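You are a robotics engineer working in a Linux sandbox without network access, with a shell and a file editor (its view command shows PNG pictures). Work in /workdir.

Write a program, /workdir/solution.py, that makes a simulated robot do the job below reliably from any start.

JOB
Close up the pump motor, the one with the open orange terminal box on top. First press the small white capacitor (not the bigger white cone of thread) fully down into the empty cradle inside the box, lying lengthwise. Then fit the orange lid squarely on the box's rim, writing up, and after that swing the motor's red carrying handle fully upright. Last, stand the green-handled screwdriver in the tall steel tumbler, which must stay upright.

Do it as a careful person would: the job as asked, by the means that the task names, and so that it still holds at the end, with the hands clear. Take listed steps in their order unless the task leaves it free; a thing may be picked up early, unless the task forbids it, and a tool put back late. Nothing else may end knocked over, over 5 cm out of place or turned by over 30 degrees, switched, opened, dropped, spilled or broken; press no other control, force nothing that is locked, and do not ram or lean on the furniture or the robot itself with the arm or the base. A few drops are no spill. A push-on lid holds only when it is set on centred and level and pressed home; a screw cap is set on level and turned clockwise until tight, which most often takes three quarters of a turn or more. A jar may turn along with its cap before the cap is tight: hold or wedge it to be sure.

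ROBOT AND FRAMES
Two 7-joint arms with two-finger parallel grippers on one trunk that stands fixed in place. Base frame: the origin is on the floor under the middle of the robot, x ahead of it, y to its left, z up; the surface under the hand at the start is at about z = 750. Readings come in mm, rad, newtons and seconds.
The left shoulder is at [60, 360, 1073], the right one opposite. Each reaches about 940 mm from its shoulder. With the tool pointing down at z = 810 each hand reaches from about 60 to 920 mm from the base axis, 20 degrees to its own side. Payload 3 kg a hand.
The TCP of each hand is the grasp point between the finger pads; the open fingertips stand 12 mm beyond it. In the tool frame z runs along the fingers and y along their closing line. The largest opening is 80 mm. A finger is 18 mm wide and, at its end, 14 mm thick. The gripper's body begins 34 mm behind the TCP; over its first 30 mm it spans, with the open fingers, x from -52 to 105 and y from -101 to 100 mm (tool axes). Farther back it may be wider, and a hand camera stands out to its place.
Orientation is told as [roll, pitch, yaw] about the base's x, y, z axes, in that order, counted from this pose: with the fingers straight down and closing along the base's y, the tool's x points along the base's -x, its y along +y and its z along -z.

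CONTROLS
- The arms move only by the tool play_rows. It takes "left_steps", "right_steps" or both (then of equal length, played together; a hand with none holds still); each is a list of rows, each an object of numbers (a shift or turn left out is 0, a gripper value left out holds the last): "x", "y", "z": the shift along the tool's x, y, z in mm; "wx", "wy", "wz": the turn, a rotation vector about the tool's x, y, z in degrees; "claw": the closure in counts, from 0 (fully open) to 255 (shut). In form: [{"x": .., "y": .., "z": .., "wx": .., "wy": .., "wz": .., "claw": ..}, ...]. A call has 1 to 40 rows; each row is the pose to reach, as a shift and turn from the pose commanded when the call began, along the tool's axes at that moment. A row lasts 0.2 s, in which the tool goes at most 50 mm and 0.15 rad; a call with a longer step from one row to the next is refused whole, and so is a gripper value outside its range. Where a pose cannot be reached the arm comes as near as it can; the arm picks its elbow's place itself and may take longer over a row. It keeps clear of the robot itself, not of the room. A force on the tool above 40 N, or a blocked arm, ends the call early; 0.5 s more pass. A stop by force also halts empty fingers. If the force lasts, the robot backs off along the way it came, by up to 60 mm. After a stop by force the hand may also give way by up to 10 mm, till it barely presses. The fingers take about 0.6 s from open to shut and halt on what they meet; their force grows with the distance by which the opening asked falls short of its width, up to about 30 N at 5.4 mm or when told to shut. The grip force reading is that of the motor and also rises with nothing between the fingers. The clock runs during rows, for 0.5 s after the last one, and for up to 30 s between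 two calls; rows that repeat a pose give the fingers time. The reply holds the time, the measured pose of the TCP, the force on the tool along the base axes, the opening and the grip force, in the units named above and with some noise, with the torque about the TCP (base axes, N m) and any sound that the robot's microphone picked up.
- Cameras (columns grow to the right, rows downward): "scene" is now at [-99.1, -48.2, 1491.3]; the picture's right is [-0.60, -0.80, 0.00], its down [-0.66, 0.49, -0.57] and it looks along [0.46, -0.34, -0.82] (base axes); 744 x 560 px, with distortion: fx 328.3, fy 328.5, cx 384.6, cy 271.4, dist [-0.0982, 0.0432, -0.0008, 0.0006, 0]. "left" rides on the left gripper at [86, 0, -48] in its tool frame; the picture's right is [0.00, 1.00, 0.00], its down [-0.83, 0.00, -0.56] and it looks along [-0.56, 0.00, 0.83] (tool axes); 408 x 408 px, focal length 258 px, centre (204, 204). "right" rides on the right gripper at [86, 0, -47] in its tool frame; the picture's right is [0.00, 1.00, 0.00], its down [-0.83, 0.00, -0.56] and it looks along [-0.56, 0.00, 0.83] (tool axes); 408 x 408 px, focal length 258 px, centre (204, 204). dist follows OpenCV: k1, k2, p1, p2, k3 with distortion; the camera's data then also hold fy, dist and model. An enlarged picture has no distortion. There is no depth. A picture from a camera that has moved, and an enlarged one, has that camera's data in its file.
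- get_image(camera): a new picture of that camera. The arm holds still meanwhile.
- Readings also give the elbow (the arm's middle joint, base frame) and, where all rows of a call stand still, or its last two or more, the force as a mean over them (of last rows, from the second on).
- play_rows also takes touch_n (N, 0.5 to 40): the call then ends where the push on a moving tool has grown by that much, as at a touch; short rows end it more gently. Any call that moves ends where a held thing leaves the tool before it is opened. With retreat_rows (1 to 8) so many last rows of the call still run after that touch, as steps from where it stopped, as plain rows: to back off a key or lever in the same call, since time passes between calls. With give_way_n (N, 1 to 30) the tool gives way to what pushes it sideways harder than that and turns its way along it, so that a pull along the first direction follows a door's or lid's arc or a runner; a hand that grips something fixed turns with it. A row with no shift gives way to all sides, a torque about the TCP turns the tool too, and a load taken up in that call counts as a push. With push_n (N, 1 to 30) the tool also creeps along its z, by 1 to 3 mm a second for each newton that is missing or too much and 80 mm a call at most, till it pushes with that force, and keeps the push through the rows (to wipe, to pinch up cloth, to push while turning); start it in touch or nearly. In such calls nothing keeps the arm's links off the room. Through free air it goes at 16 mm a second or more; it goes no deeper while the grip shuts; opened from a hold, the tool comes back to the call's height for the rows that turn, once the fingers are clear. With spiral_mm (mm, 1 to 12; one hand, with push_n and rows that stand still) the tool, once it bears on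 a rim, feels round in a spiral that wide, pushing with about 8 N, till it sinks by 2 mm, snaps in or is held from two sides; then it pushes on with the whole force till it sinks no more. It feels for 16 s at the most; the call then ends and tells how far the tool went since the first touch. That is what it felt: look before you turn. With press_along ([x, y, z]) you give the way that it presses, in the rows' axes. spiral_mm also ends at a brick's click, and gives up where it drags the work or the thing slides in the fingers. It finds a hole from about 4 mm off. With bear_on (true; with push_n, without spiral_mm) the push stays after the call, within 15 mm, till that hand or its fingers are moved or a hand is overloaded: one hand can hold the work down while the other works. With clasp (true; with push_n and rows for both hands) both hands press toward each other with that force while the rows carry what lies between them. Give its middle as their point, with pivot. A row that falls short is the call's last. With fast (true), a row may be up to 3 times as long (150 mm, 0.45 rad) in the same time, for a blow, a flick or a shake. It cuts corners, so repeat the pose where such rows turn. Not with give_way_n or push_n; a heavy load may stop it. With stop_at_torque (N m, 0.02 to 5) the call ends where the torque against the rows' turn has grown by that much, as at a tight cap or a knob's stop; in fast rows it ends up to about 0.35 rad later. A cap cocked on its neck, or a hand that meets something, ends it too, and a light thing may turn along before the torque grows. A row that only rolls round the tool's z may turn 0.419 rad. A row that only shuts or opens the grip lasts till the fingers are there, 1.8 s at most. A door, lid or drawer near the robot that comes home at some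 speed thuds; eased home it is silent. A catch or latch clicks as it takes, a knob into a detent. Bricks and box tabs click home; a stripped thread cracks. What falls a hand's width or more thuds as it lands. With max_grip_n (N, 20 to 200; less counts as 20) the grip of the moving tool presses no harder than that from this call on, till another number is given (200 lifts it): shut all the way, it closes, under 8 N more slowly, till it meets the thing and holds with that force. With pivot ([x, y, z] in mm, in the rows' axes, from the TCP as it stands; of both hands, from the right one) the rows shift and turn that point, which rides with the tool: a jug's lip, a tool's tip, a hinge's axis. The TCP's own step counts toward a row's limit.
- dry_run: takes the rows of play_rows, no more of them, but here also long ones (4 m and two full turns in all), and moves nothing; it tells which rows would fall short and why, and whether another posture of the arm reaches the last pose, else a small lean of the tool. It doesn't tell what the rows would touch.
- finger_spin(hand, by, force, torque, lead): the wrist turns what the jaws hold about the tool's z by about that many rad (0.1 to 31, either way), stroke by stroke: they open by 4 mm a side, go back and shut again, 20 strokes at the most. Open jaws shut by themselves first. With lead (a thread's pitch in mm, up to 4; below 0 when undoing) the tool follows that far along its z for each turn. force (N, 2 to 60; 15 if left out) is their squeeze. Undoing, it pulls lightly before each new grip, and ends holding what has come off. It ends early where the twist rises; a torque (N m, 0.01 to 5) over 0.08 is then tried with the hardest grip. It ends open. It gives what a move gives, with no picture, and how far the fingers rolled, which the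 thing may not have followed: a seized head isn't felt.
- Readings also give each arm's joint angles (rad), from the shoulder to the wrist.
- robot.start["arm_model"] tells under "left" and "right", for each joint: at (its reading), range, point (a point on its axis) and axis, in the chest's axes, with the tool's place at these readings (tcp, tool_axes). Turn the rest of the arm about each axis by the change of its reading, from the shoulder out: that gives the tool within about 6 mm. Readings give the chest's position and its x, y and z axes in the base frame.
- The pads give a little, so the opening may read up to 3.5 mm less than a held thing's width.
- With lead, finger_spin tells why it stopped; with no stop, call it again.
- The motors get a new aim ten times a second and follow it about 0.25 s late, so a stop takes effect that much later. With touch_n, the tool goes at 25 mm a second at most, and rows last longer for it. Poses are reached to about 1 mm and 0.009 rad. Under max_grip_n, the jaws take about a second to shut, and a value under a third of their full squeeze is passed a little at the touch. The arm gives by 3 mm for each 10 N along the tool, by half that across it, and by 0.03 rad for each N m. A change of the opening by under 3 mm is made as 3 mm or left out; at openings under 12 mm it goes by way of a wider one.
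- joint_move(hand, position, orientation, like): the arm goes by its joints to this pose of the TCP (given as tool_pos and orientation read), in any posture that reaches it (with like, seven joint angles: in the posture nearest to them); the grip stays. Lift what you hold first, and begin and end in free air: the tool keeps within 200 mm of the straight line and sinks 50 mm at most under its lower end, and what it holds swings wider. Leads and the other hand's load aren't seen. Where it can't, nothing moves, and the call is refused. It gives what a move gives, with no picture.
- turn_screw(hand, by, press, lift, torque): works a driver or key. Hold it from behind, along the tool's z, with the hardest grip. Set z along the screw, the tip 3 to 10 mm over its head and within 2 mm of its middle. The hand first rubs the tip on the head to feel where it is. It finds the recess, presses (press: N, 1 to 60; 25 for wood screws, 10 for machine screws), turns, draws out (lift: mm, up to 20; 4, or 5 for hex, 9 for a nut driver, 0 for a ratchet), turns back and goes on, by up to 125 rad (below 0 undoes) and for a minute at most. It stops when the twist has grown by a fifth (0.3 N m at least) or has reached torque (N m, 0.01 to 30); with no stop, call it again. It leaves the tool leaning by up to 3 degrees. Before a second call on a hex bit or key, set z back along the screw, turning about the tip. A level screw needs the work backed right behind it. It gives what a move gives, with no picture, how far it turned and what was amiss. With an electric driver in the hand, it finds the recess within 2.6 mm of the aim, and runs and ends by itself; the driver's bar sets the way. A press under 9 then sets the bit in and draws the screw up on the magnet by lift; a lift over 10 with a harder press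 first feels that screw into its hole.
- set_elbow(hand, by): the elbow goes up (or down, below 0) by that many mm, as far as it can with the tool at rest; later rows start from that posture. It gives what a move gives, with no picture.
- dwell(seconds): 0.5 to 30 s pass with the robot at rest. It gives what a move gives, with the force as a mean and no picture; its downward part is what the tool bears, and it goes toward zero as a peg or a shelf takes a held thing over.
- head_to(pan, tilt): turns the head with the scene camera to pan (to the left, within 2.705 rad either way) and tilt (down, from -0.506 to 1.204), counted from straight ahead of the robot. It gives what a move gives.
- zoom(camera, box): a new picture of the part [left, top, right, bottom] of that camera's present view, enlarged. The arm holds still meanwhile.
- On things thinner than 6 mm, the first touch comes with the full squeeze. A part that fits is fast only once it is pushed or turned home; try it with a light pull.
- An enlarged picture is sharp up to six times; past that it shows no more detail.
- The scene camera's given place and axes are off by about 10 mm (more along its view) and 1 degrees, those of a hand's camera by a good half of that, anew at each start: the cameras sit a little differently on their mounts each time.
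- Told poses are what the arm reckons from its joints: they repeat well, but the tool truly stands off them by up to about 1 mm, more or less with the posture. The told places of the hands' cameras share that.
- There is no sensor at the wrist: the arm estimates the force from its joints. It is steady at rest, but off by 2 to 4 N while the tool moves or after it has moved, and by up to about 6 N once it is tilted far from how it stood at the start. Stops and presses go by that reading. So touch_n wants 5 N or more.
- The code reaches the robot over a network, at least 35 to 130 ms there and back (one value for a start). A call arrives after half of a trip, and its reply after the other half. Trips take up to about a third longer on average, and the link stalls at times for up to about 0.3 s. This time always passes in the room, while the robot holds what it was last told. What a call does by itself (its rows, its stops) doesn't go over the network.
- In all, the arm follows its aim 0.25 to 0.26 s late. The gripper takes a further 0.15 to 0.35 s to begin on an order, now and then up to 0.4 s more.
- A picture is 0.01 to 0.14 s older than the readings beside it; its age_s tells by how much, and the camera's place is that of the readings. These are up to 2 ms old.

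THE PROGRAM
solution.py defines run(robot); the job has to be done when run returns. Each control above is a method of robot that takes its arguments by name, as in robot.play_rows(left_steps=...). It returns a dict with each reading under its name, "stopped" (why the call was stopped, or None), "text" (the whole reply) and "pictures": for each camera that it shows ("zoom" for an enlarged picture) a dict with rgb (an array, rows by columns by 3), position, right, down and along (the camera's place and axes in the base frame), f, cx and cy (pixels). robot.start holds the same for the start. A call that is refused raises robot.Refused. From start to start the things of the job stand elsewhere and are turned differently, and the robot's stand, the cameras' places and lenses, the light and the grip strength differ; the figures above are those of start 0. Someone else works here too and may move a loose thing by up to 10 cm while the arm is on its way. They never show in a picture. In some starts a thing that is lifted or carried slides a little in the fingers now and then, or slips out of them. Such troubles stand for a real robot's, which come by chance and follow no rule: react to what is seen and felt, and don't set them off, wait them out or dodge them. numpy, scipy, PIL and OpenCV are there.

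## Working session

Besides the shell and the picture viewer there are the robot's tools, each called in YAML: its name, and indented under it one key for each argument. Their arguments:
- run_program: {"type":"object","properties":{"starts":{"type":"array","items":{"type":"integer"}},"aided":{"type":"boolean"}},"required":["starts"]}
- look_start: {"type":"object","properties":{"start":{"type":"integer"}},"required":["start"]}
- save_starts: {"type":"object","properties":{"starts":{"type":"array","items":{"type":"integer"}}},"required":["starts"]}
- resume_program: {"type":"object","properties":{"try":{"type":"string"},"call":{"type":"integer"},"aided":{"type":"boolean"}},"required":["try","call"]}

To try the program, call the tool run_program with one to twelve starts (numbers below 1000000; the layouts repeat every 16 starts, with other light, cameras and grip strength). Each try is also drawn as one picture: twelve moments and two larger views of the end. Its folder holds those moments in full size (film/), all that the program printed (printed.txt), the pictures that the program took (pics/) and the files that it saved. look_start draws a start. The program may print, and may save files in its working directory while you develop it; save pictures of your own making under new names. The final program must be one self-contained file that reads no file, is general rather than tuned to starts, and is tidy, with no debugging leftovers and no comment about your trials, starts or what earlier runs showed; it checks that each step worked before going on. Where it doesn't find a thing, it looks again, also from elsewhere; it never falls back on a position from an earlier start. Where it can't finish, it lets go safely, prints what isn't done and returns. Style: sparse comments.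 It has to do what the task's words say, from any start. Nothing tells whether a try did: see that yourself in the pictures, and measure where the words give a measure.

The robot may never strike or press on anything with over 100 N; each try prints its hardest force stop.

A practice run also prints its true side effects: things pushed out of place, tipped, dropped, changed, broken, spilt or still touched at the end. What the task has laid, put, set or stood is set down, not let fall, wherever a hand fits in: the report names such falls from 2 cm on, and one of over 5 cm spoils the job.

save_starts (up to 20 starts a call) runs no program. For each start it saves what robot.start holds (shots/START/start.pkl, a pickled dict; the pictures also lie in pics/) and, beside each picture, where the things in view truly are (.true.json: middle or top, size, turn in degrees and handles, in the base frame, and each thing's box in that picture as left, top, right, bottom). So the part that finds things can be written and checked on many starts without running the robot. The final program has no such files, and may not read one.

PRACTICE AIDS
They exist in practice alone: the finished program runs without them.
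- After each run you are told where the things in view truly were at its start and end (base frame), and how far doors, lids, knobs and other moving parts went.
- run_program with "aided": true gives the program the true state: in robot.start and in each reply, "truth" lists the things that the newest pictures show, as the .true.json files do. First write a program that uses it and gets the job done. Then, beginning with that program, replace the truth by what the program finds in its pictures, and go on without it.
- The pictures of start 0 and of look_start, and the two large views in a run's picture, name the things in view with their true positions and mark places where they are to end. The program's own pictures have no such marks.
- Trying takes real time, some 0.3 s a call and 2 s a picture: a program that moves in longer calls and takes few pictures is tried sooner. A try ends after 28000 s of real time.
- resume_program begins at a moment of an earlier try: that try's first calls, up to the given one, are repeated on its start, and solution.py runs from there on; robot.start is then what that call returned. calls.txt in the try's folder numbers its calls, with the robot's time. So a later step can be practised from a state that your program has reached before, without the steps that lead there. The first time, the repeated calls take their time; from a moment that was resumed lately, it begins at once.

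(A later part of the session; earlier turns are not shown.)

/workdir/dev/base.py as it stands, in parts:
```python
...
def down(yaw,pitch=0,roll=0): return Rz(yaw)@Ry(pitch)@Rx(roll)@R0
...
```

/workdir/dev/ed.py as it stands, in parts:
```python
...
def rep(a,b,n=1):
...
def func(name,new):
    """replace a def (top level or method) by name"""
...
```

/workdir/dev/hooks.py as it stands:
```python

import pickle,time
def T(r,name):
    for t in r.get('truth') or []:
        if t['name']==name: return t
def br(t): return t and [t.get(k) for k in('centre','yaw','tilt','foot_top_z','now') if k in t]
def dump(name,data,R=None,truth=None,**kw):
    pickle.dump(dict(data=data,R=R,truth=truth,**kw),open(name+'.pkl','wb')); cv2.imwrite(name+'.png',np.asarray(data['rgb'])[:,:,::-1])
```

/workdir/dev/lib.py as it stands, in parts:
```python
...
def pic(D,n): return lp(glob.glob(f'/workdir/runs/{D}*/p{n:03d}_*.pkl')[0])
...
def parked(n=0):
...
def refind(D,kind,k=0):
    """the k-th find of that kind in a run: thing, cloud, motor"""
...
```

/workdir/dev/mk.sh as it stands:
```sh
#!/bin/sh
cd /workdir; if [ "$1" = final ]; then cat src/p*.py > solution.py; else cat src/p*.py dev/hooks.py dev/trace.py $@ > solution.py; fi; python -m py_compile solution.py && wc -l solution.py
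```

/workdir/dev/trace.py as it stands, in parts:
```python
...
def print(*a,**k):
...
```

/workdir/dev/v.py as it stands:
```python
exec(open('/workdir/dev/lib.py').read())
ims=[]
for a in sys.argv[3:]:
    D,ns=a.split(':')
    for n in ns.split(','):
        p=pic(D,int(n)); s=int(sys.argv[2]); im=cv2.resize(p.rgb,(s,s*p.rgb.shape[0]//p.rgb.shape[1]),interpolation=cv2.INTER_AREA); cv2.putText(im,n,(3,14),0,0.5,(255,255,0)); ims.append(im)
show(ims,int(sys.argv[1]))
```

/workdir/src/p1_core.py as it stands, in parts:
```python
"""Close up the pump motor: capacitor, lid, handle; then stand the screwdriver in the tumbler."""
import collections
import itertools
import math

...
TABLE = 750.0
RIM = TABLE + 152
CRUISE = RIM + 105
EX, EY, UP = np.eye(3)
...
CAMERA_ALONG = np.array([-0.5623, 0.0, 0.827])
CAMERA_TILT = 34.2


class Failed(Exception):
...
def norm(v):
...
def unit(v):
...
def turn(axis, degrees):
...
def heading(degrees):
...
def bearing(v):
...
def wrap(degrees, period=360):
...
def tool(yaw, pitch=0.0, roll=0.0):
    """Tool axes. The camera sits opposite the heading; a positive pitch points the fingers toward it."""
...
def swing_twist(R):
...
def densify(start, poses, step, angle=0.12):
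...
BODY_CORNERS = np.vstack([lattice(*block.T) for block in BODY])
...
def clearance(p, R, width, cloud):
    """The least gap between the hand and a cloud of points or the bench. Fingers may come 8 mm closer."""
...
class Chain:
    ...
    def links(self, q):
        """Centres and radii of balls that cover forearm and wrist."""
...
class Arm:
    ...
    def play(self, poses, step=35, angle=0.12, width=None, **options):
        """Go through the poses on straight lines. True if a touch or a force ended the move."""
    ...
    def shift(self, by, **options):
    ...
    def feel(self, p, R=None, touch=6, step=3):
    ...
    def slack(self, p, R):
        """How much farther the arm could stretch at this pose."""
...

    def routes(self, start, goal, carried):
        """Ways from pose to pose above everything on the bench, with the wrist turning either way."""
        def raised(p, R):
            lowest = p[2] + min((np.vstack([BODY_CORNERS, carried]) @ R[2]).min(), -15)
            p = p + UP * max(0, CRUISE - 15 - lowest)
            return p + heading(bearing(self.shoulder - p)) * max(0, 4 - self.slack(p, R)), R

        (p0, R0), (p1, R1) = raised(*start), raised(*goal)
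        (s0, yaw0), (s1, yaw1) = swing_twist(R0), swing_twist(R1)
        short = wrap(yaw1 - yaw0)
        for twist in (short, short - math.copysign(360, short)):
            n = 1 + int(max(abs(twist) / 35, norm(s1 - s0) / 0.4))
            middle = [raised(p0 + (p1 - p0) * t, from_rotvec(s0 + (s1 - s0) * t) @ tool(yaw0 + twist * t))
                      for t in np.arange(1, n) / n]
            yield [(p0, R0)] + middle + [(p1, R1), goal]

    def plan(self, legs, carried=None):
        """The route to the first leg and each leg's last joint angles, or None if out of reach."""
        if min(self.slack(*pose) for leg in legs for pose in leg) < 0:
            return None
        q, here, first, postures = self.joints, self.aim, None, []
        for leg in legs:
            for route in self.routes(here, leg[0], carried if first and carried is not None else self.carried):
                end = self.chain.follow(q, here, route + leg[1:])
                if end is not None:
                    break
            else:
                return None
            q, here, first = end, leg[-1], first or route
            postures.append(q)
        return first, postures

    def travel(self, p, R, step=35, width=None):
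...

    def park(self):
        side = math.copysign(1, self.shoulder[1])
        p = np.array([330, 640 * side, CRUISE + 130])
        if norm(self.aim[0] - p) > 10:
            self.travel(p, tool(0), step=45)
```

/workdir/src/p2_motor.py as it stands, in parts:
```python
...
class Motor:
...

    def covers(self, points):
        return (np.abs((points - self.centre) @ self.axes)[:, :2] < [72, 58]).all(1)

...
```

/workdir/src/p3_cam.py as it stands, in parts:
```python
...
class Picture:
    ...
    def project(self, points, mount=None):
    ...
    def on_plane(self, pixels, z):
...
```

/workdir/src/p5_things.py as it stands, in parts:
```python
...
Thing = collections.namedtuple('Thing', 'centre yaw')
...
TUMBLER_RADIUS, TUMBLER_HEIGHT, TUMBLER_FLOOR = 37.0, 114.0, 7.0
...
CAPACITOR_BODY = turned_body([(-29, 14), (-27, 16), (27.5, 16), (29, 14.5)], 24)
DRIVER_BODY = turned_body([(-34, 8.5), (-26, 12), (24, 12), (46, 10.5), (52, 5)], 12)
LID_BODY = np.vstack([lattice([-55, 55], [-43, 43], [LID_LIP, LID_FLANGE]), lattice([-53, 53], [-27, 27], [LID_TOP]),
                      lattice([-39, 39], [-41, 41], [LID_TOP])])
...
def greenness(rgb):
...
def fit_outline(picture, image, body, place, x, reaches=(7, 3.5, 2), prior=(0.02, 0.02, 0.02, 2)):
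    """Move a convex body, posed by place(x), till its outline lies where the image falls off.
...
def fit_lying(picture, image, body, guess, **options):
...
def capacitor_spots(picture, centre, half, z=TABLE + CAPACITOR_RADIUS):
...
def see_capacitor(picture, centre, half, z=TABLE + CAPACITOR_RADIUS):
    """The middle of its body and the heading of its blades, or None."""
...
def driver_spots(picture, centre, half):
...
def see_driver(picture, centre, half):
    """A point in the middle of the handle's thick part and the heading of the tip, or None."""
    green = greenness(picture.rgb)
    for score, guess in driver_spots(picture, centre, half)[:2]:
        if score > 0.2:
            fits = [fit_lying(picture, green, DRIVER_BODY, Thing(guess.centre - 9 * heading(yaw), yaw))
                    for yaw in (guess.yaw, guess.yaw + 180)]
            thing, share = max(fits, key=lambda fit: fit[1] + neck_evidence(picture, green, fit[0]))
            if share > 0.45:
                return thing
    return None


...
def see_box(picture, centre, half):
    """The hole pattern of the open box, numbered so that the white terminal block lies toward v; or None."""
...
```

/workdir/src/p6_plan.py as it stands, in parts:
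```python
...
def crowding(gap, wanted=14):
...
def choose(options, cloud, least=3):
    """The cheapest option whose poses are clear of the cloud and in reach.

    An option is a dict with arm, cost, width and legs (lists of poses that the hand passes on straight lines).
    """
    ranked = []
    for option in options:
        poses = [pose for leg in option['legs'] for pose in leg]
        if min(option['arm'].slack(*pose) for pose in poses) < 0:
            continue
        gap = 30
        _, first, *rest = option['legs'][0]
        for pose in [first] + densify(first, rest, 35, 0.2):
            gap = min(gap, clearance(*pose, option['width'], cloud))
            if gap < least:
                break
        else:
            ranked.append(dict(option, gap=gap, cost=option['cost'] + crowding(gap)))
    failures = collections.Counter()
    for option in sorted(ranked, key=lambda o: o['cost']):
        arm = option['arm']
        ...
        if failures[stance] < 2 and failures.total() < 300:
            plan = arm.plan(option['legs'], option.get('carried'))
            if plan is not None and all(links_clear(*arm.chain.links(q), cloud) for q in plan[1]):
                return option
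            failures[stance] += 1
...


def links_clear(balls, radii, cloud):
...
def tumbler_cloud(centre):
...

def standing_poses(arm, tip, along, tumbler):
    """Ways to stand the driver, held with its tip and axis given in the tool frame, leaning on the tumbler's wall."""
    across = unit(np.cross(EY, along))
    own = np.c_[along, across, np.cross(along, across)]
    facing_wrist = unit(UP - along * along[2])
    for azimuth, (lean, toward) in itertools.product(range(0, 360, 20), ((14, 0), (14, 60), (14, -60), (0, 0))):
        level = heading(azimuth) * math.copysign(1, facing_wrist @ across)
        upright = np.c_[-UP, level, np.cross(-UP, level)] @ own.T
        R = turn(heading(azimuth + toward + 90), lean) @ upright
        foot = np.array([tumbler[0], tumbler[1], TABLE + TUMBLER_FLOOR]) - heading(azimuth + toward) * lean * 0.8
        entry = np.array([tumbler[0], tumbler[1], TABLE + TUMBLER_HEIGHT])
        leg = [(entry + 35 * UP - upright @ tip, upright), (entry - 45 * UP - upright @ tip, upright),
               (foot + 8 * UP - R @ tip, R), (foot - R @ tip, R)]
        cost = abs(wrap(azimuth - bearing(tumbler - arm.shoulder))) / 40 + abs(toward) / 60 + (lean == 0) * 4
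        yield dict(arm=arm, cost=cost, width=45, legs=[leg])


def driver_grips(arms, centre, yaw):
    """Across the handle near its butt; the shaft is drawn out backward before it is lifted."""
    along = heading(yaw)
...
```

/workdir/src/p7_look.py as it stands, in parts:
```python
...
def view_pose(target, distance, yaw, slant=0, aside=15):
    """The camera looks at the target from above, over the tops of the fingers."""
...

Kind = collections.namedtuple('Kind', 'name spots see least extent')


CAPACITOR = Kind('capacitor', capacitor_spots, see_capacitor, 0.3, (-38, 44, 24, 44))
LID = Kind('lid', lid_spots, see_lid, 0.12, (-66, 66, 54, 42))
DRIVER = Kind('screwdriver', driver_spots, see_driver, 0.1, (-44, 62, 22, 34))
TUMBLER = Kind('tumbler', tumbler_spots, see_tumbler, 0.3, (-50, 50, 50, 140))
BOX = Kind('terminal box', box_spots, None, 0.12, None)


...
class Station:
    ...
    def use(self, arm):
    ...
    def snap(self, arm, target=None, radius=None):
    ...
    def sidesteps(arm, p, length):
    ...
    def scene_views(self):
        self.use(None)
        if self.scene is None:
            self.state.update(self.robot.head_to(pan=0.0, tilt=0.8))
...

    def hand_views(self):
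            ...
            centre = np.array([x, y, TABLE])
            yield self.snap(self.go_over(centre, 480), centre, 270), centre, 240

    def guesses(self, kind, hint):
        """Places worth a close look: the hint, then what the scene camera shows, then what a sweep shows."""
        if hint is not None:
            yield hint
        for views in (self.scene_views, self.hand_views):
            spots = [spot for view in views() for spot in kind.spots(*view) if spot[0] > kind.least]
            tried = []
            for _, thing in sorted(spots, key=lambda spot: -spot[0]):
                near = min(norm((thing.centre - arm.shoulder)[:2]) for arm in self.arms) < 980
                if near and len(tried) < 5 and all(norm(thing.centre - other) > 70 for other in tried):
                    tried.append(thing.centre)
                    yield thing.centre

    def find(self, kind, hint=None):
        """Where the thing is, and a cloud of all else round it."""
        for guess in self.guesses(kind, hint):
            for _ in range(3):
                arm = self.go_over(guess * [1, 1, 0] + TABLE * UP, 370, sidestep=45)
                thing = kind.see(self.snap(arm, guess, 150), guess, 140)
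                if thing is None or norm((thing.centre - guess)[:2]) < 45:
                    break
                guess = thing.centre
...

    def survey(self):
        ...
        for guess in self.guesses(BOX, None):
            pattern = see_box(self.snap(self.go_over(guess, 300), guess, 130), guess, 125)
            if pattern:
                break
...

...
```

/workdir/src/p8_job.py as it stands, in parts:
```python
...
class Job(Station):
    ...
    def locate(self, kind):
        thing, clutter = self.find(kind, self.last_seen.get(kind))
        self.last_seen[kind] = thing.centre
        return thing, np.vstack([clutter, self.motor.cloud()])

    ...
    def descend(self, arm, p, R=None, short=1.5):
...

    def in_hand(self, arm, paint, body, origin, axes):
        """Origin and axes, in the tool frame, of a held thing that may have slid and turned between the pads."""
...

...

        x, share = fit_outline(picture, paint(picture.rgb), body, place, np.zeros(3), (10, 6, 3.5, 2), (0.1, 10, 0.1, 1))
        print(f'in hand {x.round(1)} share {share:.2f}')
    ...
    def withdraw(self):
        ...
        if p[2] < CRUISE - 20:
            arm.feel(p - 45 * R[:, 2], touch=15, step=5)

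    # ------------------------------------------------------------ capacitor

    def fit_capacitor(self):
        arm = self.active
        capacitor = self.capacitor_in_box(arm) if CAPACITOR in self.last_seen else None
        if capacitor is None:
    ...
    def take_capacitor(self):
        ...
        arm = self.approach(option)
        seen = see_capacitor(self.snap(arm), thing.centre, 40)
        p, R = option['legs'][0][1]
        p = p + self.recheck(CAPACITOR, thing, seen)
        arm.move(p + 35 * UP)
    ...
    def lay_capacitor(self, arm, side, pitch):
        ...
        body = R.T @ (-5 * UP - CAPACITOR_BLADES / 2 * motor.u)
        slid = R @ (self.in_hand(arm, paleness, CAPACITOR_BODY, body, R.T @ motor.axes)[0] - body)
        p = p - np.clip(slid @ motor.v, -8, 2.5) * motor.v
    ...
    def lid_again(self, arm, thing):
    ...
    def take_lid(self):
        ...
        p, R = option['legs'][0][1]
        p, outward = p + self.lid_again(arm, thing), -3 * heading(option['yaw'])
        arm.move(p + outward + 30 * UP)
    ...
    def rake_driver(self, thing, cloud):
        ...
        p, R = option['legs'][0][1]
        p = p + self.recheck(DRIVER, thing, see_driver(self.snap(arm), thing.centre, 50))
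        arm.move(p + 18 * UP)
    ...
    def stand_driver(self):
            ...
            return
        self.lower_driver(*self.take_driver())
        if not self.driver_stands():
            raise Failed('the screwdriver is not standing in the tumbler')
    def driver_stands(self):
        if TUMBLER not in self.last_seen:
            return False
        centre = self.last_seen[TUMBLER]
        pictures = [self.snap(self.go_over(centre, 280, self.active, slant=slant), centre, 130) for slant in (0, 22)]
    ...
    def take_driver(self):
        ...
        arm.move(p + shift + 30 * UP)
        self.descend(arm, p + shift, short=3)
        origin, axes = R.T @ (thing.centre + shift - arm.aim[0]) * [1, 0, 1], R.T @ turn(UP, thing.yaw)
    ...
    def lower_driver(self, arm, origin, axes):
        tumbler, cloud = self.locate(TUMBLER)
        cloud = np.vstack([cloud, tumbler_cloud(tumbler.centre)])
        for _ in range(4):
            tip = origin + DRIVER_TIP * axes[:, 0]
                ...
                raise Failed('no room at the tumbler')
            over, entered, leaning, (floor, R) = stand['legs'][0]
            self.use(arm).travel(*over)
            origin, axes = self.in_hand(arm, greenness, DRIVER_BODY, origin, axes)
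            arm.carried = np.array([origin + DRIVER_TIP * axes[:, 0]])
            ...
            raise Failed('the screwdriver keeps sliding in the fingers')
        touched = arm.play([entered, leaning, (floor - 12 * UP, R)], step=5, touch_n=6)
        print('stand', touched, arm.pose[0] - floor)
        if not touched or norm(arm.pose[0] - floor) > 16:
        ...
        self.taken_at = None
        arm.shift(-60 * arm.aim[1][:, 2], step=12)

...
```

```bash
cd /workdir; sed -n '/^89 /,/> take_lid/p' runs/016_start1/trace.txt | cut -c1-200; ls runs/016_start2/p03[6-9]* runs/016_start2/p04[6-9]* runs/016_start8/p16[2-7]* runs/016_start1/p08*; python dev/v.py 3 500 016_start3:36,37,38 016_start2:38 016_start8:164 016_start1:88
```

```text
89 146s l 8  [468.7, 333.5, 810.2] F [-1.4, 0.7, -0.7] o 55.1  lid [510.0, 307.0, 803.0, -33.0, 0] inhand [-49.1, 0.6, 7.1]
> lay_lid
90 147s l 16  [468.9, 333.5, 898.1] F [-0.6, -0.4, -0.7] o 0.0 stopped in row 3 (left hand): the held thing left the tool;  lid [506.0, 329.0, 763.0, -48.0, 0] inhand [-33.5, 16.9, 135.0]
# fit_lid: it slipped out of the fingers
> withdraw
91 148s l 1  [469.1, 333.2, 898.1] F [-0.8, -0.4, -0.5] o 9.9 
92 151s l 9 {'touch_n': 15} [468.9, 334.0, 942.9] F [-0.4, -2.4, 0.2] o 9.9 
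> take_lid
runs/016_start1/p081_find.pkl
runs/016_start1/p083_lid_again.pkl
runs/016_start1/p088_take_lid.pkl
runs/016_start2/p036_find.pkl
runs/016_start2/p039_rake_driver.pkl
runs/016_start2/p047_find.pkl
runs/016_start2/p049_rake_driver.pkl
runs/016_start8/p164_take_driver.pklTraceback (most recent call last):
  File "/workdir/dev/v.py", line 6, in <module>
    p=pic(D,int(n)); s=int(sys.argv[2]); im=cv2.resize(p.rgb,(s,s*p.rgb.shape[0]//p.rgb.shape[1]),interpolation=cv2.INTER_AREA); cv2.putText(im,n,(3,14),0,0.5,(255,255,0)); ims.append(im)
  File "<string>", line 18, in pic
IndexError: list index out of range
```

```bash
cd /workdir; python dev/v.py 3 500 016_start3:36,37,38 016_start2:39 016_start8:164 016_start1:88
```

```text
(no output)
```

View /workdir/pics/v.png

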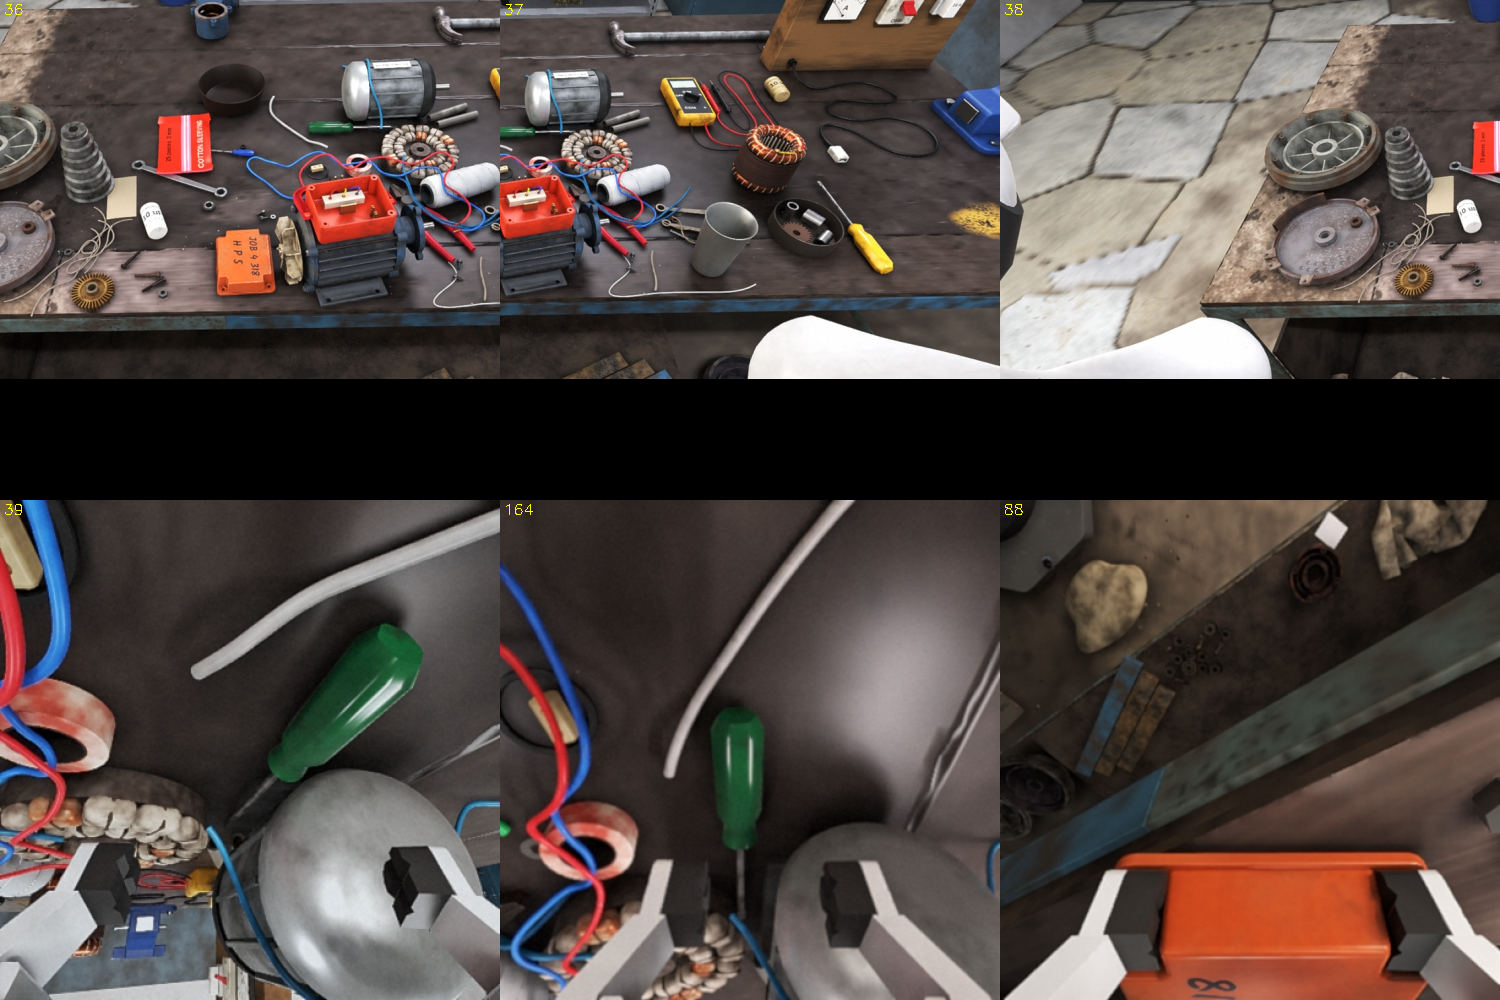

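```bash
cd /workdir; cat > dev/t.py <<'EOF'
exec(open('/workdir/dev/lib.py').read())
for n,y in((36,0),(37,-440),(38,440)):
    p=pic('016_start3',n); print(p.rgb.shape,[(round(s,2),t.centre[:2].round(),t.yaw) for s,t in capacitor_spots(p,np.array([650,y,750.]),370)])
for n in (39,49):
    p=pic('016_start2',n); c=np.array([849.9,10.5,760.5]); print([(round(s,2),t.centre[:2].round(),t.yaw) for s,t in driver_spots(p,c,50)], see_driver(p,c,50))
    g=greenness(p.rgb); print([fit_lying(p,g,DRIVER_BODY,Thing(c,y)) for y in(-90,90)], T(p.meta,'green screwdriver'))
EOF
python dev/t.py
```

```text
(564, 744, 3) [(np.float64(0.79), array([ 596., -155.]), 90.0), (np.float64(0.66), array([543., 155.]), 170.0), (np.float64(0.65), array([ 617., -318.]), 20.0), (np.float64(0.46), array([ 728., -261.]), 10.0), (np.float64(0.42), array([ 758., -339.]), 40.0), (np.float64(0.42), array([690., 123.]), 20.0)]
(564, 744, 3) [(np.float64(0.82), array([ 714., -790.]), 160.0), (np.float64(0.79), array([ 596., -155.]), 90.0), (np.float64(0.69), array([ 947., -551.]), 100.0), (np.float64(0.62), array([ 616., -318.]), 20.0), (np.float64(0.62), array([ 558., -650.]), 50.0), (np.float64(0.61), array([ 942., -765.]), 10.0)]
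(564, 744, 3) [(np.float64(0.67), array([552., 161.]), 20.0), (np.float64(0.4), array([579., 219.]), 130.0), (np.float64(0.38), array([407., 180.]), 160.0), (np.float64(0.35), array([468., 215.]), 140.0), (np.float64(0.31), array([407., 276.]), 10.0), (np.float64(0.3), array([472., 146.]), 110.0)]
[(np.float64(0.53), array([851.,   4.]), 110.0), (np.float64(0.45), array([852., -36.]), 70.0)] Thing(centre=array([851.49,  -6.28, 760.5 ]), yaw=np.float64(91.80139379236509))
[(Thing(centre=array([851.3 ,  10.53, 760.5 ]), yaw=np.float64(-89.98029980267647)), np.float64(0.8917284607887268)), (Thing(centre=array([851.32,   6.86, 760.5 ]), yaw=np.float64(89.90944121906152)), np.float64(0.5648518800735474))] {'name': 'green screwdriver', 'centre': [850.0, -39.0, 760.0], 'size': [168.0, 24.0, 21.0], 'yaw': -90.0, 'tilt': 0, 'foot_top_z': [750.0, 771.0], 'handles': [[850.0, 13.0, 760.0]]}
[(np.float64(0.52), array([852.,   5.]), 110.0), (np.float64(0.44), array([853., -36.]), 70.0)] Thing(centre=array([852.1 ,  -6.03, 760.5 ]), yaw=np.float64(92.0537705381126))
[(Thing(centre=array([851.55,  10.2 , 760.5 ]), yaw=np.float64(-89.62810116002149)), np.float64(0.8645381331443787)), (Thing(centre=array([851.66,   6.54, 760.5 ]), yaw=np.float64(90.33234190502061)), np.float64(0.574999988079071))] {'name': 'green screwdriver', 'centre': [850.0, -39.0, 760.0], 'size': [168.0, 24.0, 21.0], 'yaw': -90.0, 'tilt': 0, 'foot_top_z': [750.0, 771.0], 'handles': [[850.0, 13.0, 760.0]]}
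```

```bash
cd /workdir; cat > dev/t.py <<'EOF'
exec(open('/workdir/dev/lib.py').read())
arms=parked(8); a=arms[1]; print(a.chain.low,a.chain.high, a.joints)
thing,cloud,mo,ps=refind('016_start8',TUMBLER); mo.lid_on=True; mo.handle=0
cloud=np.vstack([cloud,mo.cloud(),tumbler_cloud(thing.centre)])
al=np.array([-0.98,0,0.17]); tip=np.array([-14,0,2])+136*al
for o in standing_poses(a,tip,al,thing.centre):
    l=o['legs'][0]; g=min(clearance(*p,45,cloud) for p in densify(l[1],l[2:],35,0.2)); p,R=l[-1]
    pl=a.plan([l]); pl2=a.plan([l+[(p-60*R[:,2],R)]])
    if o['cost']<4.5: print(round(o['cost'],1),round(g),R[:,2].round(2),round(716-a.slack(p,R)),pl and pl[1][0].round(2),pl2 and pl2[1][0].round(2))
EOF
python dev/t.py
```

```text
[-2.76 -1.63 -2.76  0.56 -2.76 -0.3  -3.55] [2.76 1.63 2.76 2.94 2.76 3.02 1.98] [-0.29 -0.59 -0.43  2.42 -0.25  1.28 -0.58]
0.2 6 [ 0.91  0.   -0.4 ] 275 None None
1.2 8 [ 0.96 -0.05 -0.28] 267 None None
1.2 8 [ 0.96  0.05 -0.28] 258 None None
4.2 14 [ 0.99  0.   -0.17] 241 None None
0.7 6 [ 0.86  0.31 -0.4 ] 257 [ 0.59  0.01 -0.85  2.75  2.38  0.87  0.29] [ 0.51 -0.29 -0.91  2.87  2.22  0.69  0.22]
1.7 8 [ 0.92  0.28 -0.28] 239 [ 0.57 -0.   -0.84  2.86  2.51  1.05 -0.05] [ 0.83 -0.62 -1.41  2.94  2.33  0.63 -0.44]
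1.7 8 [ 0.88  0.37 -0.28] 260 [ 0.58  0.12 -0.98  2.77  2.26  1.15  0.53] [ 0.51 -0.16 -1.1   2.88  2.03  0.99  0.46]
1.2 6 [ 0.7   0.59 -0.4 ] 273 [ 0.23  0.07 -0.59  2.7   1.9   1.03  0.41] [ 0.15 -0.1  -0.68  2.78  1.68  0.99  0.47]
2.2 8 [ 0.76  0.58 -0.28] 247 [ 0.21  0.07 -0.62  2.79  1.99  1.18  0.08] [ 0.11 -0.08 -0.72  2.87  1.76  1.14  0.11]
2.2 8 [ 0.7   0.65 -0.28] 296 [ 0.18  0.2  -0.67  2.64  1.83  1.3   0.6 ] [ 0.11  0.1  -0.77  2.69  1.64  1.31  0.62]
1.7 6 [ 0.46  0.79 -0.4 ] 316 [ 0.03  0.16 -0.47  2.58  1.5   1.22  0.45] [-0.04  0.08 -0.55  2.59  1.33  1.27  0.5 ]
2.7 8 [ 0.52  0.8  -0.28] 293 [-0.02  0.17 -0.49  2.65  1.56  1.35  0.14] [-0.1   0.12 -0.59  2.66  1.38  1.4   0.16]
2.7 8 [ 0.44  0.85 -0.28] 353 [-0.03  0.3  -0.5   2.46  1.48  1.45  0.63] [-0.11  0.28 -0.58  2.45  1.34  1.52  0.64]
2.2 6 [ 0.16  0.9  -0.4 ] 373 [-0.05  0.27 -0.42  2.42  1.19  1.42  0.44] [-0.11  0.25 -0.49  2.36  1.08  1.51  0.46]
3.2 8 [ 0.21  0.93 -0.28] 358 [-0.12  0.29 -0.44  2.46  1.23  1.53  0.14] [-0.19  0.3  -0.5   2.39  1.11  1.62  0.16]
3.2 8 [ 0.12  0.95 -0.28] 417 [-0.1   0.41 -0.42  2.27  1.19  1.62  0.62] [-0.18  0.43 -0.48  2.18  1.11  1.72  0.63]
2.7 6 [-0.16  0.9  -0.4 ] 433 [-0.06  0.37 -0.39  2.24  0.93  1.59  0.38] [-0.13  0.4  -0.43  2.12  0.86  1.71  0.39]
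3.7 8 [-0.12  0.95 -0.28] 428 [-0.15  0.41 -0.38  2.25  0.95  1.7   0.1 ] [-0.23  0.46 -0.42  2.12  0.89  1.81  0.12]
3.7 8 [-0.21  0.93 -0.28] 478 [-0.11  0.52 -0.38  2.07  0.95  1.78  0.58] [-0.18  0.58 -0.4   1.92  0.9   1.89  0.59]
3.2 6 [-0.46  0.79 -0.4 ] 486 [-0.06  0.46 -0.34  2.07  0.69  1.74  0.28] [-0.12  0.53 -0.36  1.89  0.66  1.86  0.3 ]
4.2 8 [-0.44  0.85 -0.28] 493 [-0.16  0.52 -0.32  2.04  0.7   1.85  0.04] [-0.23  0.6  -0.33  1.85  0.67  1.97  0.05]
4.2 8 [-0.52  0.8  -0.28] 531 [-0.08  0.61 -0.33  1.88  0.72  1.92  0.5 ] [-0.16  0.7  -0.34  1.67  0.7   2.04  0.52]
3.7 6 [-0.7   0.59 -0.4 ] 528 [-0.05  0.53 -0.27  1.93  0.45  1.84  0.17] [-0.1   0.62 -0.28  1.71  0.44  1.98  0.18]
4.2 6 [-0.86  0.31 -0.4 ] 552 [-0.04  0.57 -0.18  1.86  0.19  1.89  0.04] [-0.07  0.67 -0.18  1.6   0.19  2.04  0.04]
4.3 6 [-0.91  0.   -0.4 ] 555 [-0.04  0.56 -0.06  1.85 -0.07  1.88 -0.09] [-0.03  0.67 -0.06  1.59 -0.07  2.03 -0.1 ]
3.8 6 [-0.86 -0.31 -0.4 ] 535 [-0.04  0.53  0.06  1.92 -0.34  1.82 -0.2 ] [-0.01  0.62  0.07  1.68 -0.32  1.97 -0.22]
3.3 6 [-0.7  -0.59 -0.4 ] 497 [-0.06  0.46  0.17  2.04 -0.59  1.73 -0.3 ] [-0.01  0.53  0.19  1.85 -0.56  1.86 -0.32]
4.3 8 [-0.76 -0.58 -0.28] 542 [-0.06  0.61  0.17  1.85 -0.61  1.9  -0.52] [-0.    0.71  0.18  1.63 -0.6   2.03 -0.55]
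4.3 8 [-0.7  -0.65 -0.28] 507 [ 0.04  0.53  0.15  2.   -0.6   1.84 -0.06] [ 0.09  0.61  0.17  1.8  -0.58  1.96 -0.08]
2.8 6 [-0.46 -0.79 -0.4 ] 446 [-0.1   0.38  0.27  2.2  -0.85  1.6  -0.38] [-0.03  0.42  0.3   2.07 -0.79  1.72 -0.4 ]
3.8 8 [-0.52 -0.8  -0.28] 492 [-0.07  0.53  0.26  2.03 -0.86  1.78 -0.59] [ 0.    0.59  0.29  1.87 -0.82  1.89 -0.61]
3.8 8 [-0.44 -0.85 -0.28] 444 [-0.01  0.42  0.26  2.2  -0.87  1.71 -0.11] [ 0.06  0.48  0.3   2.06 -0.81  1.82 -0.13]
2.3 6 [-0.16 -0.9  -0.4 ] 387 [-0.16  0.28  0.36  2.38 -1.12  1.44 -0.43] [-0.09  0.28  0.42  2.3  -1.01  1.54 -0.46]
3.3 8 [-0.21 -0.93 -0.28] 432 [-0.11  0.43  0.36  2.22 -1.12  1.64 -0.62] [-0.04  0.46  0.4   2.12 -1.04  1.74 -0.64]
3.3 8 [-0.12 -0.95 -0.28] 375 [-0.08  0.31  0.37  2.41 -1.15  1.56 -0.14] [-0.01  0.33  0.43  2.33 -1.05  1.65 -0.16]
1.8 6 [ 0.16 -0.9  -0.4 ] 329 [-0.27  0.18  0.45  2.54 -1.42  1.27 -0.45] [-0.2   0.12  0.53  2.54 -1.27  1.33 -0.49]
2.8 8 [ 0.12 -0.95 -0.28] 367 [-0.21  0.33  0.47  2.42 -1.4   1.49 -0.63] [-0.13  0.31  0.54  2.39 -1.28  1.57 -0.64]
2.8 8 [ 0.21 -0.93 -0.28] 307 [-0.21  0.2   0.48  2.61 -1.47  1.39 -0.14] [-0.14  0.16  0.56  2.6  -1.31  1.46 -0.17]
1.3 6 [ 0.46 -0.79 -0.4 ] 281 [-0.44  0.09  0.55  2.67 -1.8   1.08 -0.43] [-0.36 -0.05  0.64  2.74 -1.59  1.06 -0.48]
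2.3 8 [ 0.44 -0.85 -0.28] 308 [-0.38  0.22  0.62  2.6  -1.74  1.33 -0.61] [-0.31  0.15  0.72  2.64 -1.56  1.36 -0.63]
2.3 8 [ 0.52 -0.8  -0.28] 255 [-0.41  0.09  0.58  2.76 -1.88  1.22 -0.1 ] [-0.32 -0.04  0.69  2.83 -1.66  1.21 -0.13]
0.8 6 [ 0.7  -0.59 -0.4 ] 258 [-0.33  0.02  0.34  2.74 -2.26  0.89 -0.32] [-0.26 -0.18  0.41  2.88 -2.08  0.84 -0.37]
1.8 8 [ 0.7  -0.65 -0.28] 265 [-0.28  0.1   0.44  2.74 -2.13  1.13 -0.52] [-0.2  -0.05  0.53  2.85 -1.94  1.12 -0.54]
1.8 8 [ 0.76 -0.58 -0.28] 236 [-0.32  0.01  0.35  2.85 -2.38  1.07  0.02] None
0.3 6 [ 0.86 -0.31 -0.4 ] 268 None None
1.3 8 [ 0.88 -0.37 -0.28] 255 [-0.29  0.02  0.34  2.83 -2.63  1.02 -0.37] None
1.3 8 [ 0.92 -0.28 -0.28] 260 None None
4.3 14 [ 0.93 -0.34 -0.17] 238 None None
```

```bash
cd /workdir/dev; cat > e.py <<'EOF'
from ed import *
rep('import collections\nimport itertools','import collections\nimport heapq\nimport itertools')
func('choose','''
def least_gap(option, cloud, least):
    if min(option['arm'].slack(*pose) for leg in option['legs'] for pose in leg) < 0:
        return -math.inf
    gap = 30
    _, first, *rest = option['legs'][0]
    for pose in [first] + densify(first, rest, 35, 0.2):
        gap = min(gap, clearance(*pose, option['width'], cloud))
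        if gap < least:
            break
    return gap


def choose(options, cloud, least=3):
    """The cheapest option whose poses are clear of the cloud and in reach, or None.

    An option is a dict with arm, cost, width and legs (lists of poses that the hand passes on straight lines).
    """
    queue = sorted((option['cost'], n, option) for n, option in enumerate(options))
    failures = collections.Counter()
    while queue and sum(failures.values()) < 300:
        cost, n, option = heapq.heappop(queue)
        arm = option['arm']
        stance = arm.side, b''.join(leg[-1][1].round(3).tobytes() for leg in option['legs'])
        if failures[stance] >= 2:
            continue
        if 'gap' not in option:
            gap = least_gap(option, cloud, least)
            if gap >= least:
                heapq.heappush(queue, (cost + crowding(gap), n, dict(option, gap=gap)))
            continue
        plan = arm.plan(option['legs'], option.get('carried'))
        if plan is not None and all(links_clear(*arm.chain.links(q), cloud) for q in plan[1]):
            return option
        failures[stance] += 1
    return None
''')
rep("plan = arm.plan(option['legs'], option.get('carried'))","plan = arm.plan(option['legs'])")
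rep('def plan(self, legs, carried=None):','def plan(self, legs):')
rep('self.routes(here, leg[0], carried if first and carried is not None else self.carried)','self.routes(here, leg[0])')
rep('def routes(self, start, goal, carried):','def routes(self, start, goal):')
rep('np.vstack([BODY_CORNERS, carried])','np.vstack([BODY_CORNERS, self.carried])')
rep('''            return p + heading(bearing(self.shoulder - p)) * max(0, 4 - self.slack(p, R)), R
''','''            slack = self.slack(p, R)
            return p + heading(bearing(self.shoulder - p)) * (np.clip(slack, 4, CRAMPED) - slack), R
''')
rep('CAMERA_TILT = 34.2\n','CAMERA_TILT = 34.2\nCRAMPED = 450.0\n')
func('park','''
    def park(self):
        p, R = np.array([330, math.copysign(640, self.shoulder[1]), CRUISE + 130]), tool(0)
        if norm(self.aim[0] - p) < 10:
            return
        if self.plan([[(p, R)]]):
            self.travel(p, R, step=45)
            return
        self.feel([*self.aim[0][:2], p[2]], touch=20, step=5)
        self.state.update(self.robot.joint_move(hand=self.side, position=p.tolist(), orientation=[0, 0, 0],
                                                like=list(self.robot.start[f'{self.side}_joint angles'])))
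        self.aim = self.pose
''')
func('standing_poses','''
def standing_poses(arm, tip, along, tumbler):
    """Ways to stand the driver, held with its tip and axis given in the tool frame, leaning on the tumbler's wall."""
    across = unit(np.cross(EY, along))
    own = np.c_[along, across, np.cross(along, across)]
    facing_wrist = unit(UP - along * along[2])
    entry = np.array([tumbler[0], tumbler[1], TABLE + TUMBLER_HEIGHT])
    for azimuth, (lean, toward) in itertools.product(range(0, 360, 20), ((17, 0), (17, 50), (17, -50), (5, 0))):
        level = heading(azimuth) * math.copysign(1, facing_wrist @ across)
        upright = np.c_[-UP, level, np.cross(-UP, level)] @ own.T
        R = turn(heading(azimuth + toward + 90), lean) @ upright
        foot = entry + (TUMBLER_FLOOR - TUMBLER_HEIGHT) * UP - heading(azimuth + toward) * lean * 0.9
        p = foot - R @ tip
        leg = [(entry + 35 * UP - upright @ tip, upright), (entry - 45 * UP - upright @ tip, upright),
               (p + 8 * UP, R), (p, R), (p - 55 * R[:, 2], R)]
        cramp = max(0, arm.slack(*leg[-1]) - CRAMPED + 50) / 15
        cost = abs(wrap(azimuth - bearing(tumbler - arm.shoulder))) / 40 + abs(toward) / 25 + (17 - lean) + cramp
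        yield dict(arm=arm, cost=cost, width=45, legs=[leg])
''')
rep('''            over, entered, leaning, (floor, R) = stand['legs'][0]
            self.use(arm).travel(*over)
''','''            self.use(arm).travel(*stand['legs'][0][0])
''')
rep('''        touched = arm.play([entered, leaning, (floor - 12 * UP, R)], step=5, touch_n=6)
''','''        over, entered, leaning, (floor, R), _ = [(p + R @ (tip - arm.carried[0]), R) for p, R in stand['legs'][0]]
        touched = arm.play([over, entered, leaning, (floor - 14 * UP, R)], step=5, touch_n=6)
''')
rep("arm.shift(-60 * arm.aim[1][:, 2], step=12)","arm.shift(-55 * arm.aim[1][:, 2], step=12)")
rep('''Kind = collections.namedtuple('Kind', 'name spots see least extent')


CAPACITOR = Kind('capacitor', capacitor_spots, see_capacitor, 0.3, (-38, 44, 24, 44))
LID = Kind('lid', lid_spots, see_lid, 0.12, (-66, 66, 54, 42))
DRIVER = Kind('screwdriver', driver_spots, see_driver, 0.1, (-44, 62, 22, 34))
TUMBLER = Kind('tumbler', tumbler_spots, see_tumbler, 0.3, (-50, 50, 50, 140))
BOX = Kind('terminal box', box_spots, None, 0.12, None)
''','''Kind = collections.namedtuple('Kind', 'name spots least see extent paint body share', defaults=[None] * 5)
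CAPACITOR = Kind('capacitor', capacitor_spots, 0.3, see_capacitor, (-38, 44, 24, 44), paleness, CAPACITOR_BODY, 0.55)
LID = Kind('lid', lid_spots, 0.12, see_lid, (-66, 66, 54, 42), redness, LID_BODY, 0.35)
DRIVER = Kind('screwdriver', driver_spots, 0.1, see_driver, (-44, 62, 22, 34), greenness, DRIVER_BODY, 0.5)
TUMBLER = Kind('tumbler', tumbler_spots, 0.3, see_tumbler, (-50, 50, 50, 140))
BOX = Kind('terminal box', box_spots, 0.12)
''')
func('recheck','''
    def recheck(self, arm, kind, thing):
        """The small correction from a last look before the hand goes down."""
        picture = self.snap(arm)
        seen, share = fit_lying(picture, kind.paint(picture.rgb), kind.body, thing)
        print(f'recheck {share:.2f} {(seen.centre - thing.centre).round(1)} {seen.yaw - thing.yaw:.1f}')
        if share < kind.share or norm(seen.centre - thing.centre) > 6 or abs(seen.yaw - thing.yaw) > 5:
            raise Failed(f'the {kind.name} is no longer where it was')
        return seen.centre - thing.centre
''')
rep('''        seen = see_capacitor(self.snap(arm), thing.centre, 40)
''','')
rep('self.recheck(CAPACITOR, thing, seen)','self.recheck(arm, CAPACITOR, thing)')
func('lid_again','')
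rep('self.lid_again(arm, thing)','self.recheck(arm, LID, thing)',2)
rep('self.recheck(DRIVER, thing, see_driver(self.snap(arm), thing.centre, 50))','self.recheck(arm, DRIVER, thing)',2)
rep('self.descend(arm, p + shift, short=3)','self.descend(arm, p + shift, short=6.5)')
rep('self.last_seen.get(kind)','self.last_seen.get(kind.name)')
rep('self.last_seen[kind] =','self.last_seen[kind.name] =')
rep('CAPACITOR in self.last_seen','CAPACITOR.name in self.last_seen')
rep('TUMBLER not in self.last_seen','TUMBLER.name not in self.last_seen')
rep('self.last_seen[TUMBLER]','self.last_seen[TUMBLER.name]')
rep('def in_hand(self, arm, paint, body, origin, axes):','def in_hand(self, arm, kind, origin, axes):')
rep('''fit_outline(picture, paint(picture.rgb), body, place, np.zeros(3), (10, 6, 3.5, 2), (0.1, 10, 0.1, 1))''','''fit_outline(picture, kind.paint(picture.rgb), kind.body, place, np.zeros(3),
                               (10, 6, 3.5, 2), (0.1, 10, 0.1, 1))''')
rep('self.in_hand(arm, paleness, CAPACITOR_BODY,','self.in_hand(arm, CAPACITOR,')
rep('self.in_hand(arm, greenness, DRIVER_BODY,','self.in_hand(arm, DRIVER,')
rep('''            fits = [fit_lying(picture, green, DRIVER_BODY, Thing(guess.centre - 9 * heading(yaw), yaw))
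                    for yaw in (guess.yaw, guess.yaw + 180)]
''','''            rough = fit_lying(picture, green, DRIVER_BODY - 9 * EX, guess, reaches=(12, 8))[0]
            fits = [fit_lying(picture, green, DRIVER_BODY, Thing(rough.centre - 9 * heading(yaw), yaw))
                    for yaw in (rough.yaw, rough.yaw + 180)]
''')
func('guesses','''
    def guesses(self, kind, hint):
        """Places worth a close look: the hint, then what the scene camera shows, then what a sweep shows."""
        if hint is not None:
            yield hint
        for views in (self.scene_views, self.hand_views):
            spots = [(score - self.remoteness(thing.centre), thing.centre) for view in views()
                     for score, thing in kind.spots(*view) if score > kind.least and not self.hidden(view[0], thing)]
            tried = []
            for score, centre in sorted(spots, key=lambda spot: -spot[0]):
                if score > 0 and len(tried) < 7 and all(norm(centre - other) > 70 for other in tried):
                    tried.append(centre)
                    yield centre

    def remoteness(self, point):
        return max(0, min(norm((point - arm.shoulder)[:2]) for arm in self.arms) - 760) / 400

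    def hidden(self, picture, thing):
        behind = picture.on_plane(picture.project(thing.centre[None]), RIM - 15)
        return self.motor is not None and self.motor.covers(behind, 0)[0]
''')
rep('''    def covers(self, points):
        return (np.abs((points - self.centre) @ self.axes)[:, :2] < [72, 58]).all(1)''','''    def covers(self, points, margin=16):
        return (np.abs((points - self.centre) @ self.axes)[:, :2] - margin < [55, 43]).all(1)''')
rep('''                arm = self.go_over(guess * [1, 1, 0] + TABLE * UP, 370, sidestep=45)
                thing = kind.see(self.snap(arm, guess, 150), guess, 140)
''','''                arm = self.try_over(guess * [1, 1, 0] + TABLE * UP, 370, sidestep=45)
                thing = arm and kind.see(self.snap(arm, guess, 150), guess, 140)
''')
func('go_over','''
    def try_over(self, target, distance, arm=None, yaw=None, slant=0, sidestep=0):
        """Bring a hand camera over the target, with room for a step to each side. Gives the arm, or None."""
        arms = [arm] if arm else [a for a in self.arms if a.load]
        arms = arms or sorted(self.arms, key=lambda a: norm(a.shoulder - target) - 120 * (a is self.active))
        for extra, arm in itertools.product((0, 15, 30), arms):
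            first = swing_twist(arm.aim[1])[1] if yaw is None else yaw
            for change in sorted(range(-160, 181, 20), key=abs):
                p, R = view_pose(target, distance, first + change, slant + extra)
                p[2] = max(p[2], CRUISE - 15 + max(0, -(arm.carried @ R[2]).min()))
                leg = [(q, R) for q in [p] + self.sidesteps(arm, p, sidestep)]
                if 10 < arm.slack(p, R) < CRAMPED and arm.plan([leg]):
                    self.use(arm).travel(p, R)
                    return arm
        return None

    def go_over(self, *args, **options):
        arm = self.try_over(*args, **options)
        if arm is None:
            raise Failed('no camera can be brought there')
        return arm
''')
rep('''            yield self.snap(self.go_over(centre, 480), centre, 270), centre, 240
''','''            arm = self.try_over(centre, 480)
            if arm:
                yield self.snap(arm, centre, 270), centre, 240
''')
rep('''            pattern = see_box(self.snap(self.go_over(guess, 300), guess, 130), guess, 125)
''','''            arm = self.try_over(guess, 300)
            pattern = arm and see_box(self.snap(arm, guess, 130), guess, 125)
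''')
rep('''        self.use(None)
        if self.scene''','''        self.use(next((arm for arm in self.arms if arm.load), None))
        if self.scene''')
rep('''        self.lower_driver(*self.take_driver())
''','''        self.locate(TUMBLER)
        self.lower_driver(*self.take_driver())
''')
rep('''            arm.feel(p - 45 * R[:, 2], touch=15, step=5)
''','''            arm.feel(p - 45 * R[:, 2], touch=15, step=5)
        if not arm.plan([[arm.aim]]):
            arm.park()
''')
EOF
python e.py; cd ..; sed -i 's/^def br(t).*//' dev/hooks.py; dev/mk.sh; python dev/t7.py 2>&1 | tail -30 | cut -c1-200
```

```text
1665 solution.py
cap_far (array([ 0.9, -0.4]), np.float64(-0.1)) [(np.float64(1.25), np.float64(1.0)), (np.float64(0.38), np.float64(0.16)), (np.float64(0.15), np.float64(0.19))] [np.float64(0.037), np.float64(0.0)] 0
cap_near (array([ 0.9, -0.5]), np.float64(-0.1)) [(np.float64(0.93), np.float64(0.96)), (np.float64(0.46), np.float64(0.2)), (np.float64(0.25), np.float64(0.38))] [np.float64(0.048), np.float64(0.0)] 
lid (array([ 0.9, -0.5]), 179.6) (array([ 1. , -0.6]), np.float64(179.6)) 0.982946515083313 [np.float64(0.87)]
sd (array([0.8, 0.5]), np.float64(-0.0)) [(np.float64(0.84), np.float32(0.93)), (np.float64(0.67), np.float32(-0.88))]
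st0 (array([1.2, 1.4]), np.float64(-0.1)) [(np.float64(0.94), np.float32(0.6)), (np.float64(0.83), np.float32(-0.55))]
st1 (array([1.1, 0.9]), np.float64(0.1)) [(np.float64(0.95), np.float32(0.56)), (np.float64(0.8), np.float32(-0.48))]
tum0 [(np.float64(1.0), array([ 2.6, -0.3])), (np.float64(0.43), array([-57.3,  37.8])), (np.float64(0.4), array([90.3, 20.3]))]
tum1 [(np.float64(1.0), array([ 1. , -1.8])), (np.float64(0.45), array([ 16.9, -73.6])), (np.float64(0.45), array([-125.6,    4.1]))]
tum2 [(np.float64(1.0), array([-0.6,  0.2])), (np.float64(0.57), array([-35. ,  87.1])), (np.float64(0.45), array([57.7,  5. ]))]
(array([ 580.  , -129.49,  902.  ]), -79.10729108560774)
cap_far (array([ 0.9, -1.1]), np.float64(-0.6)) [(np.float64(1.27), np.float64(1.0)), (np.float64(0.37), np.float64(0.14)), (np.float64(0.28), np.float64(0.33))] [np.float64(0.08), np.float64(0.0)] 0.
cap_near (array([ 1.5, -1.4]), np.float64(-0.3)) [(np.float64(0.85), np.float64(0.92)), (np.float64(0.38), np.float64(0.25)), (np.float64(0.28), np.float64(0.13))] [np.float64(0.08), np.float64(0.0)] 
lid (array([ 0.8, -0.7]), 179.7) (array([ 0.5, -1.1]), np.float64(179.8)) 0.965569794178009 [np.float64(0.91), np.float64(0.0)]
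sd (array([ 0.4, -0.1]), np.float64(0.1)) [(np.float64(0.84), np.float32(0.97)), (np.float64(0.64), np.float32(-0.87))]
st0 (array([0.7, 0.8]), np.float64(0.4)) [(np.float64(0.88), np.float32(0.73)), (np.float64(0.76), np.float32(-0.64))]
st1 (array([0.7, 0.1]), np.float64(0.2)) [(np.float64(0.89), np.float32(0.74)), (np.float64(0.78), np.float32(-0.63))]
tum0 [(np.float64(1.0), array([ 3.8, -1.2])), (np.float64(0.6), array([ 64. , -89.7])), (np.float64(0.51), array([-117.2,   60.1]))]
tum1 [(np.float64(1.0), array([4.1, 1. ])), (np.float64(0.47), array([-112.7,  -27.6])), (np.float64(0.38), array([17.7, 33.1]))]
tum2 [(np.float64(1.0), array([ 1.9, -0.5])), (np.float64(0.45), array([ 91. , -93.8])), (np.float64(0.44), array([-39.6,  62.9]))]
(array([529.38, 120.3 , 902.  ]), -79.15349872197045)
```

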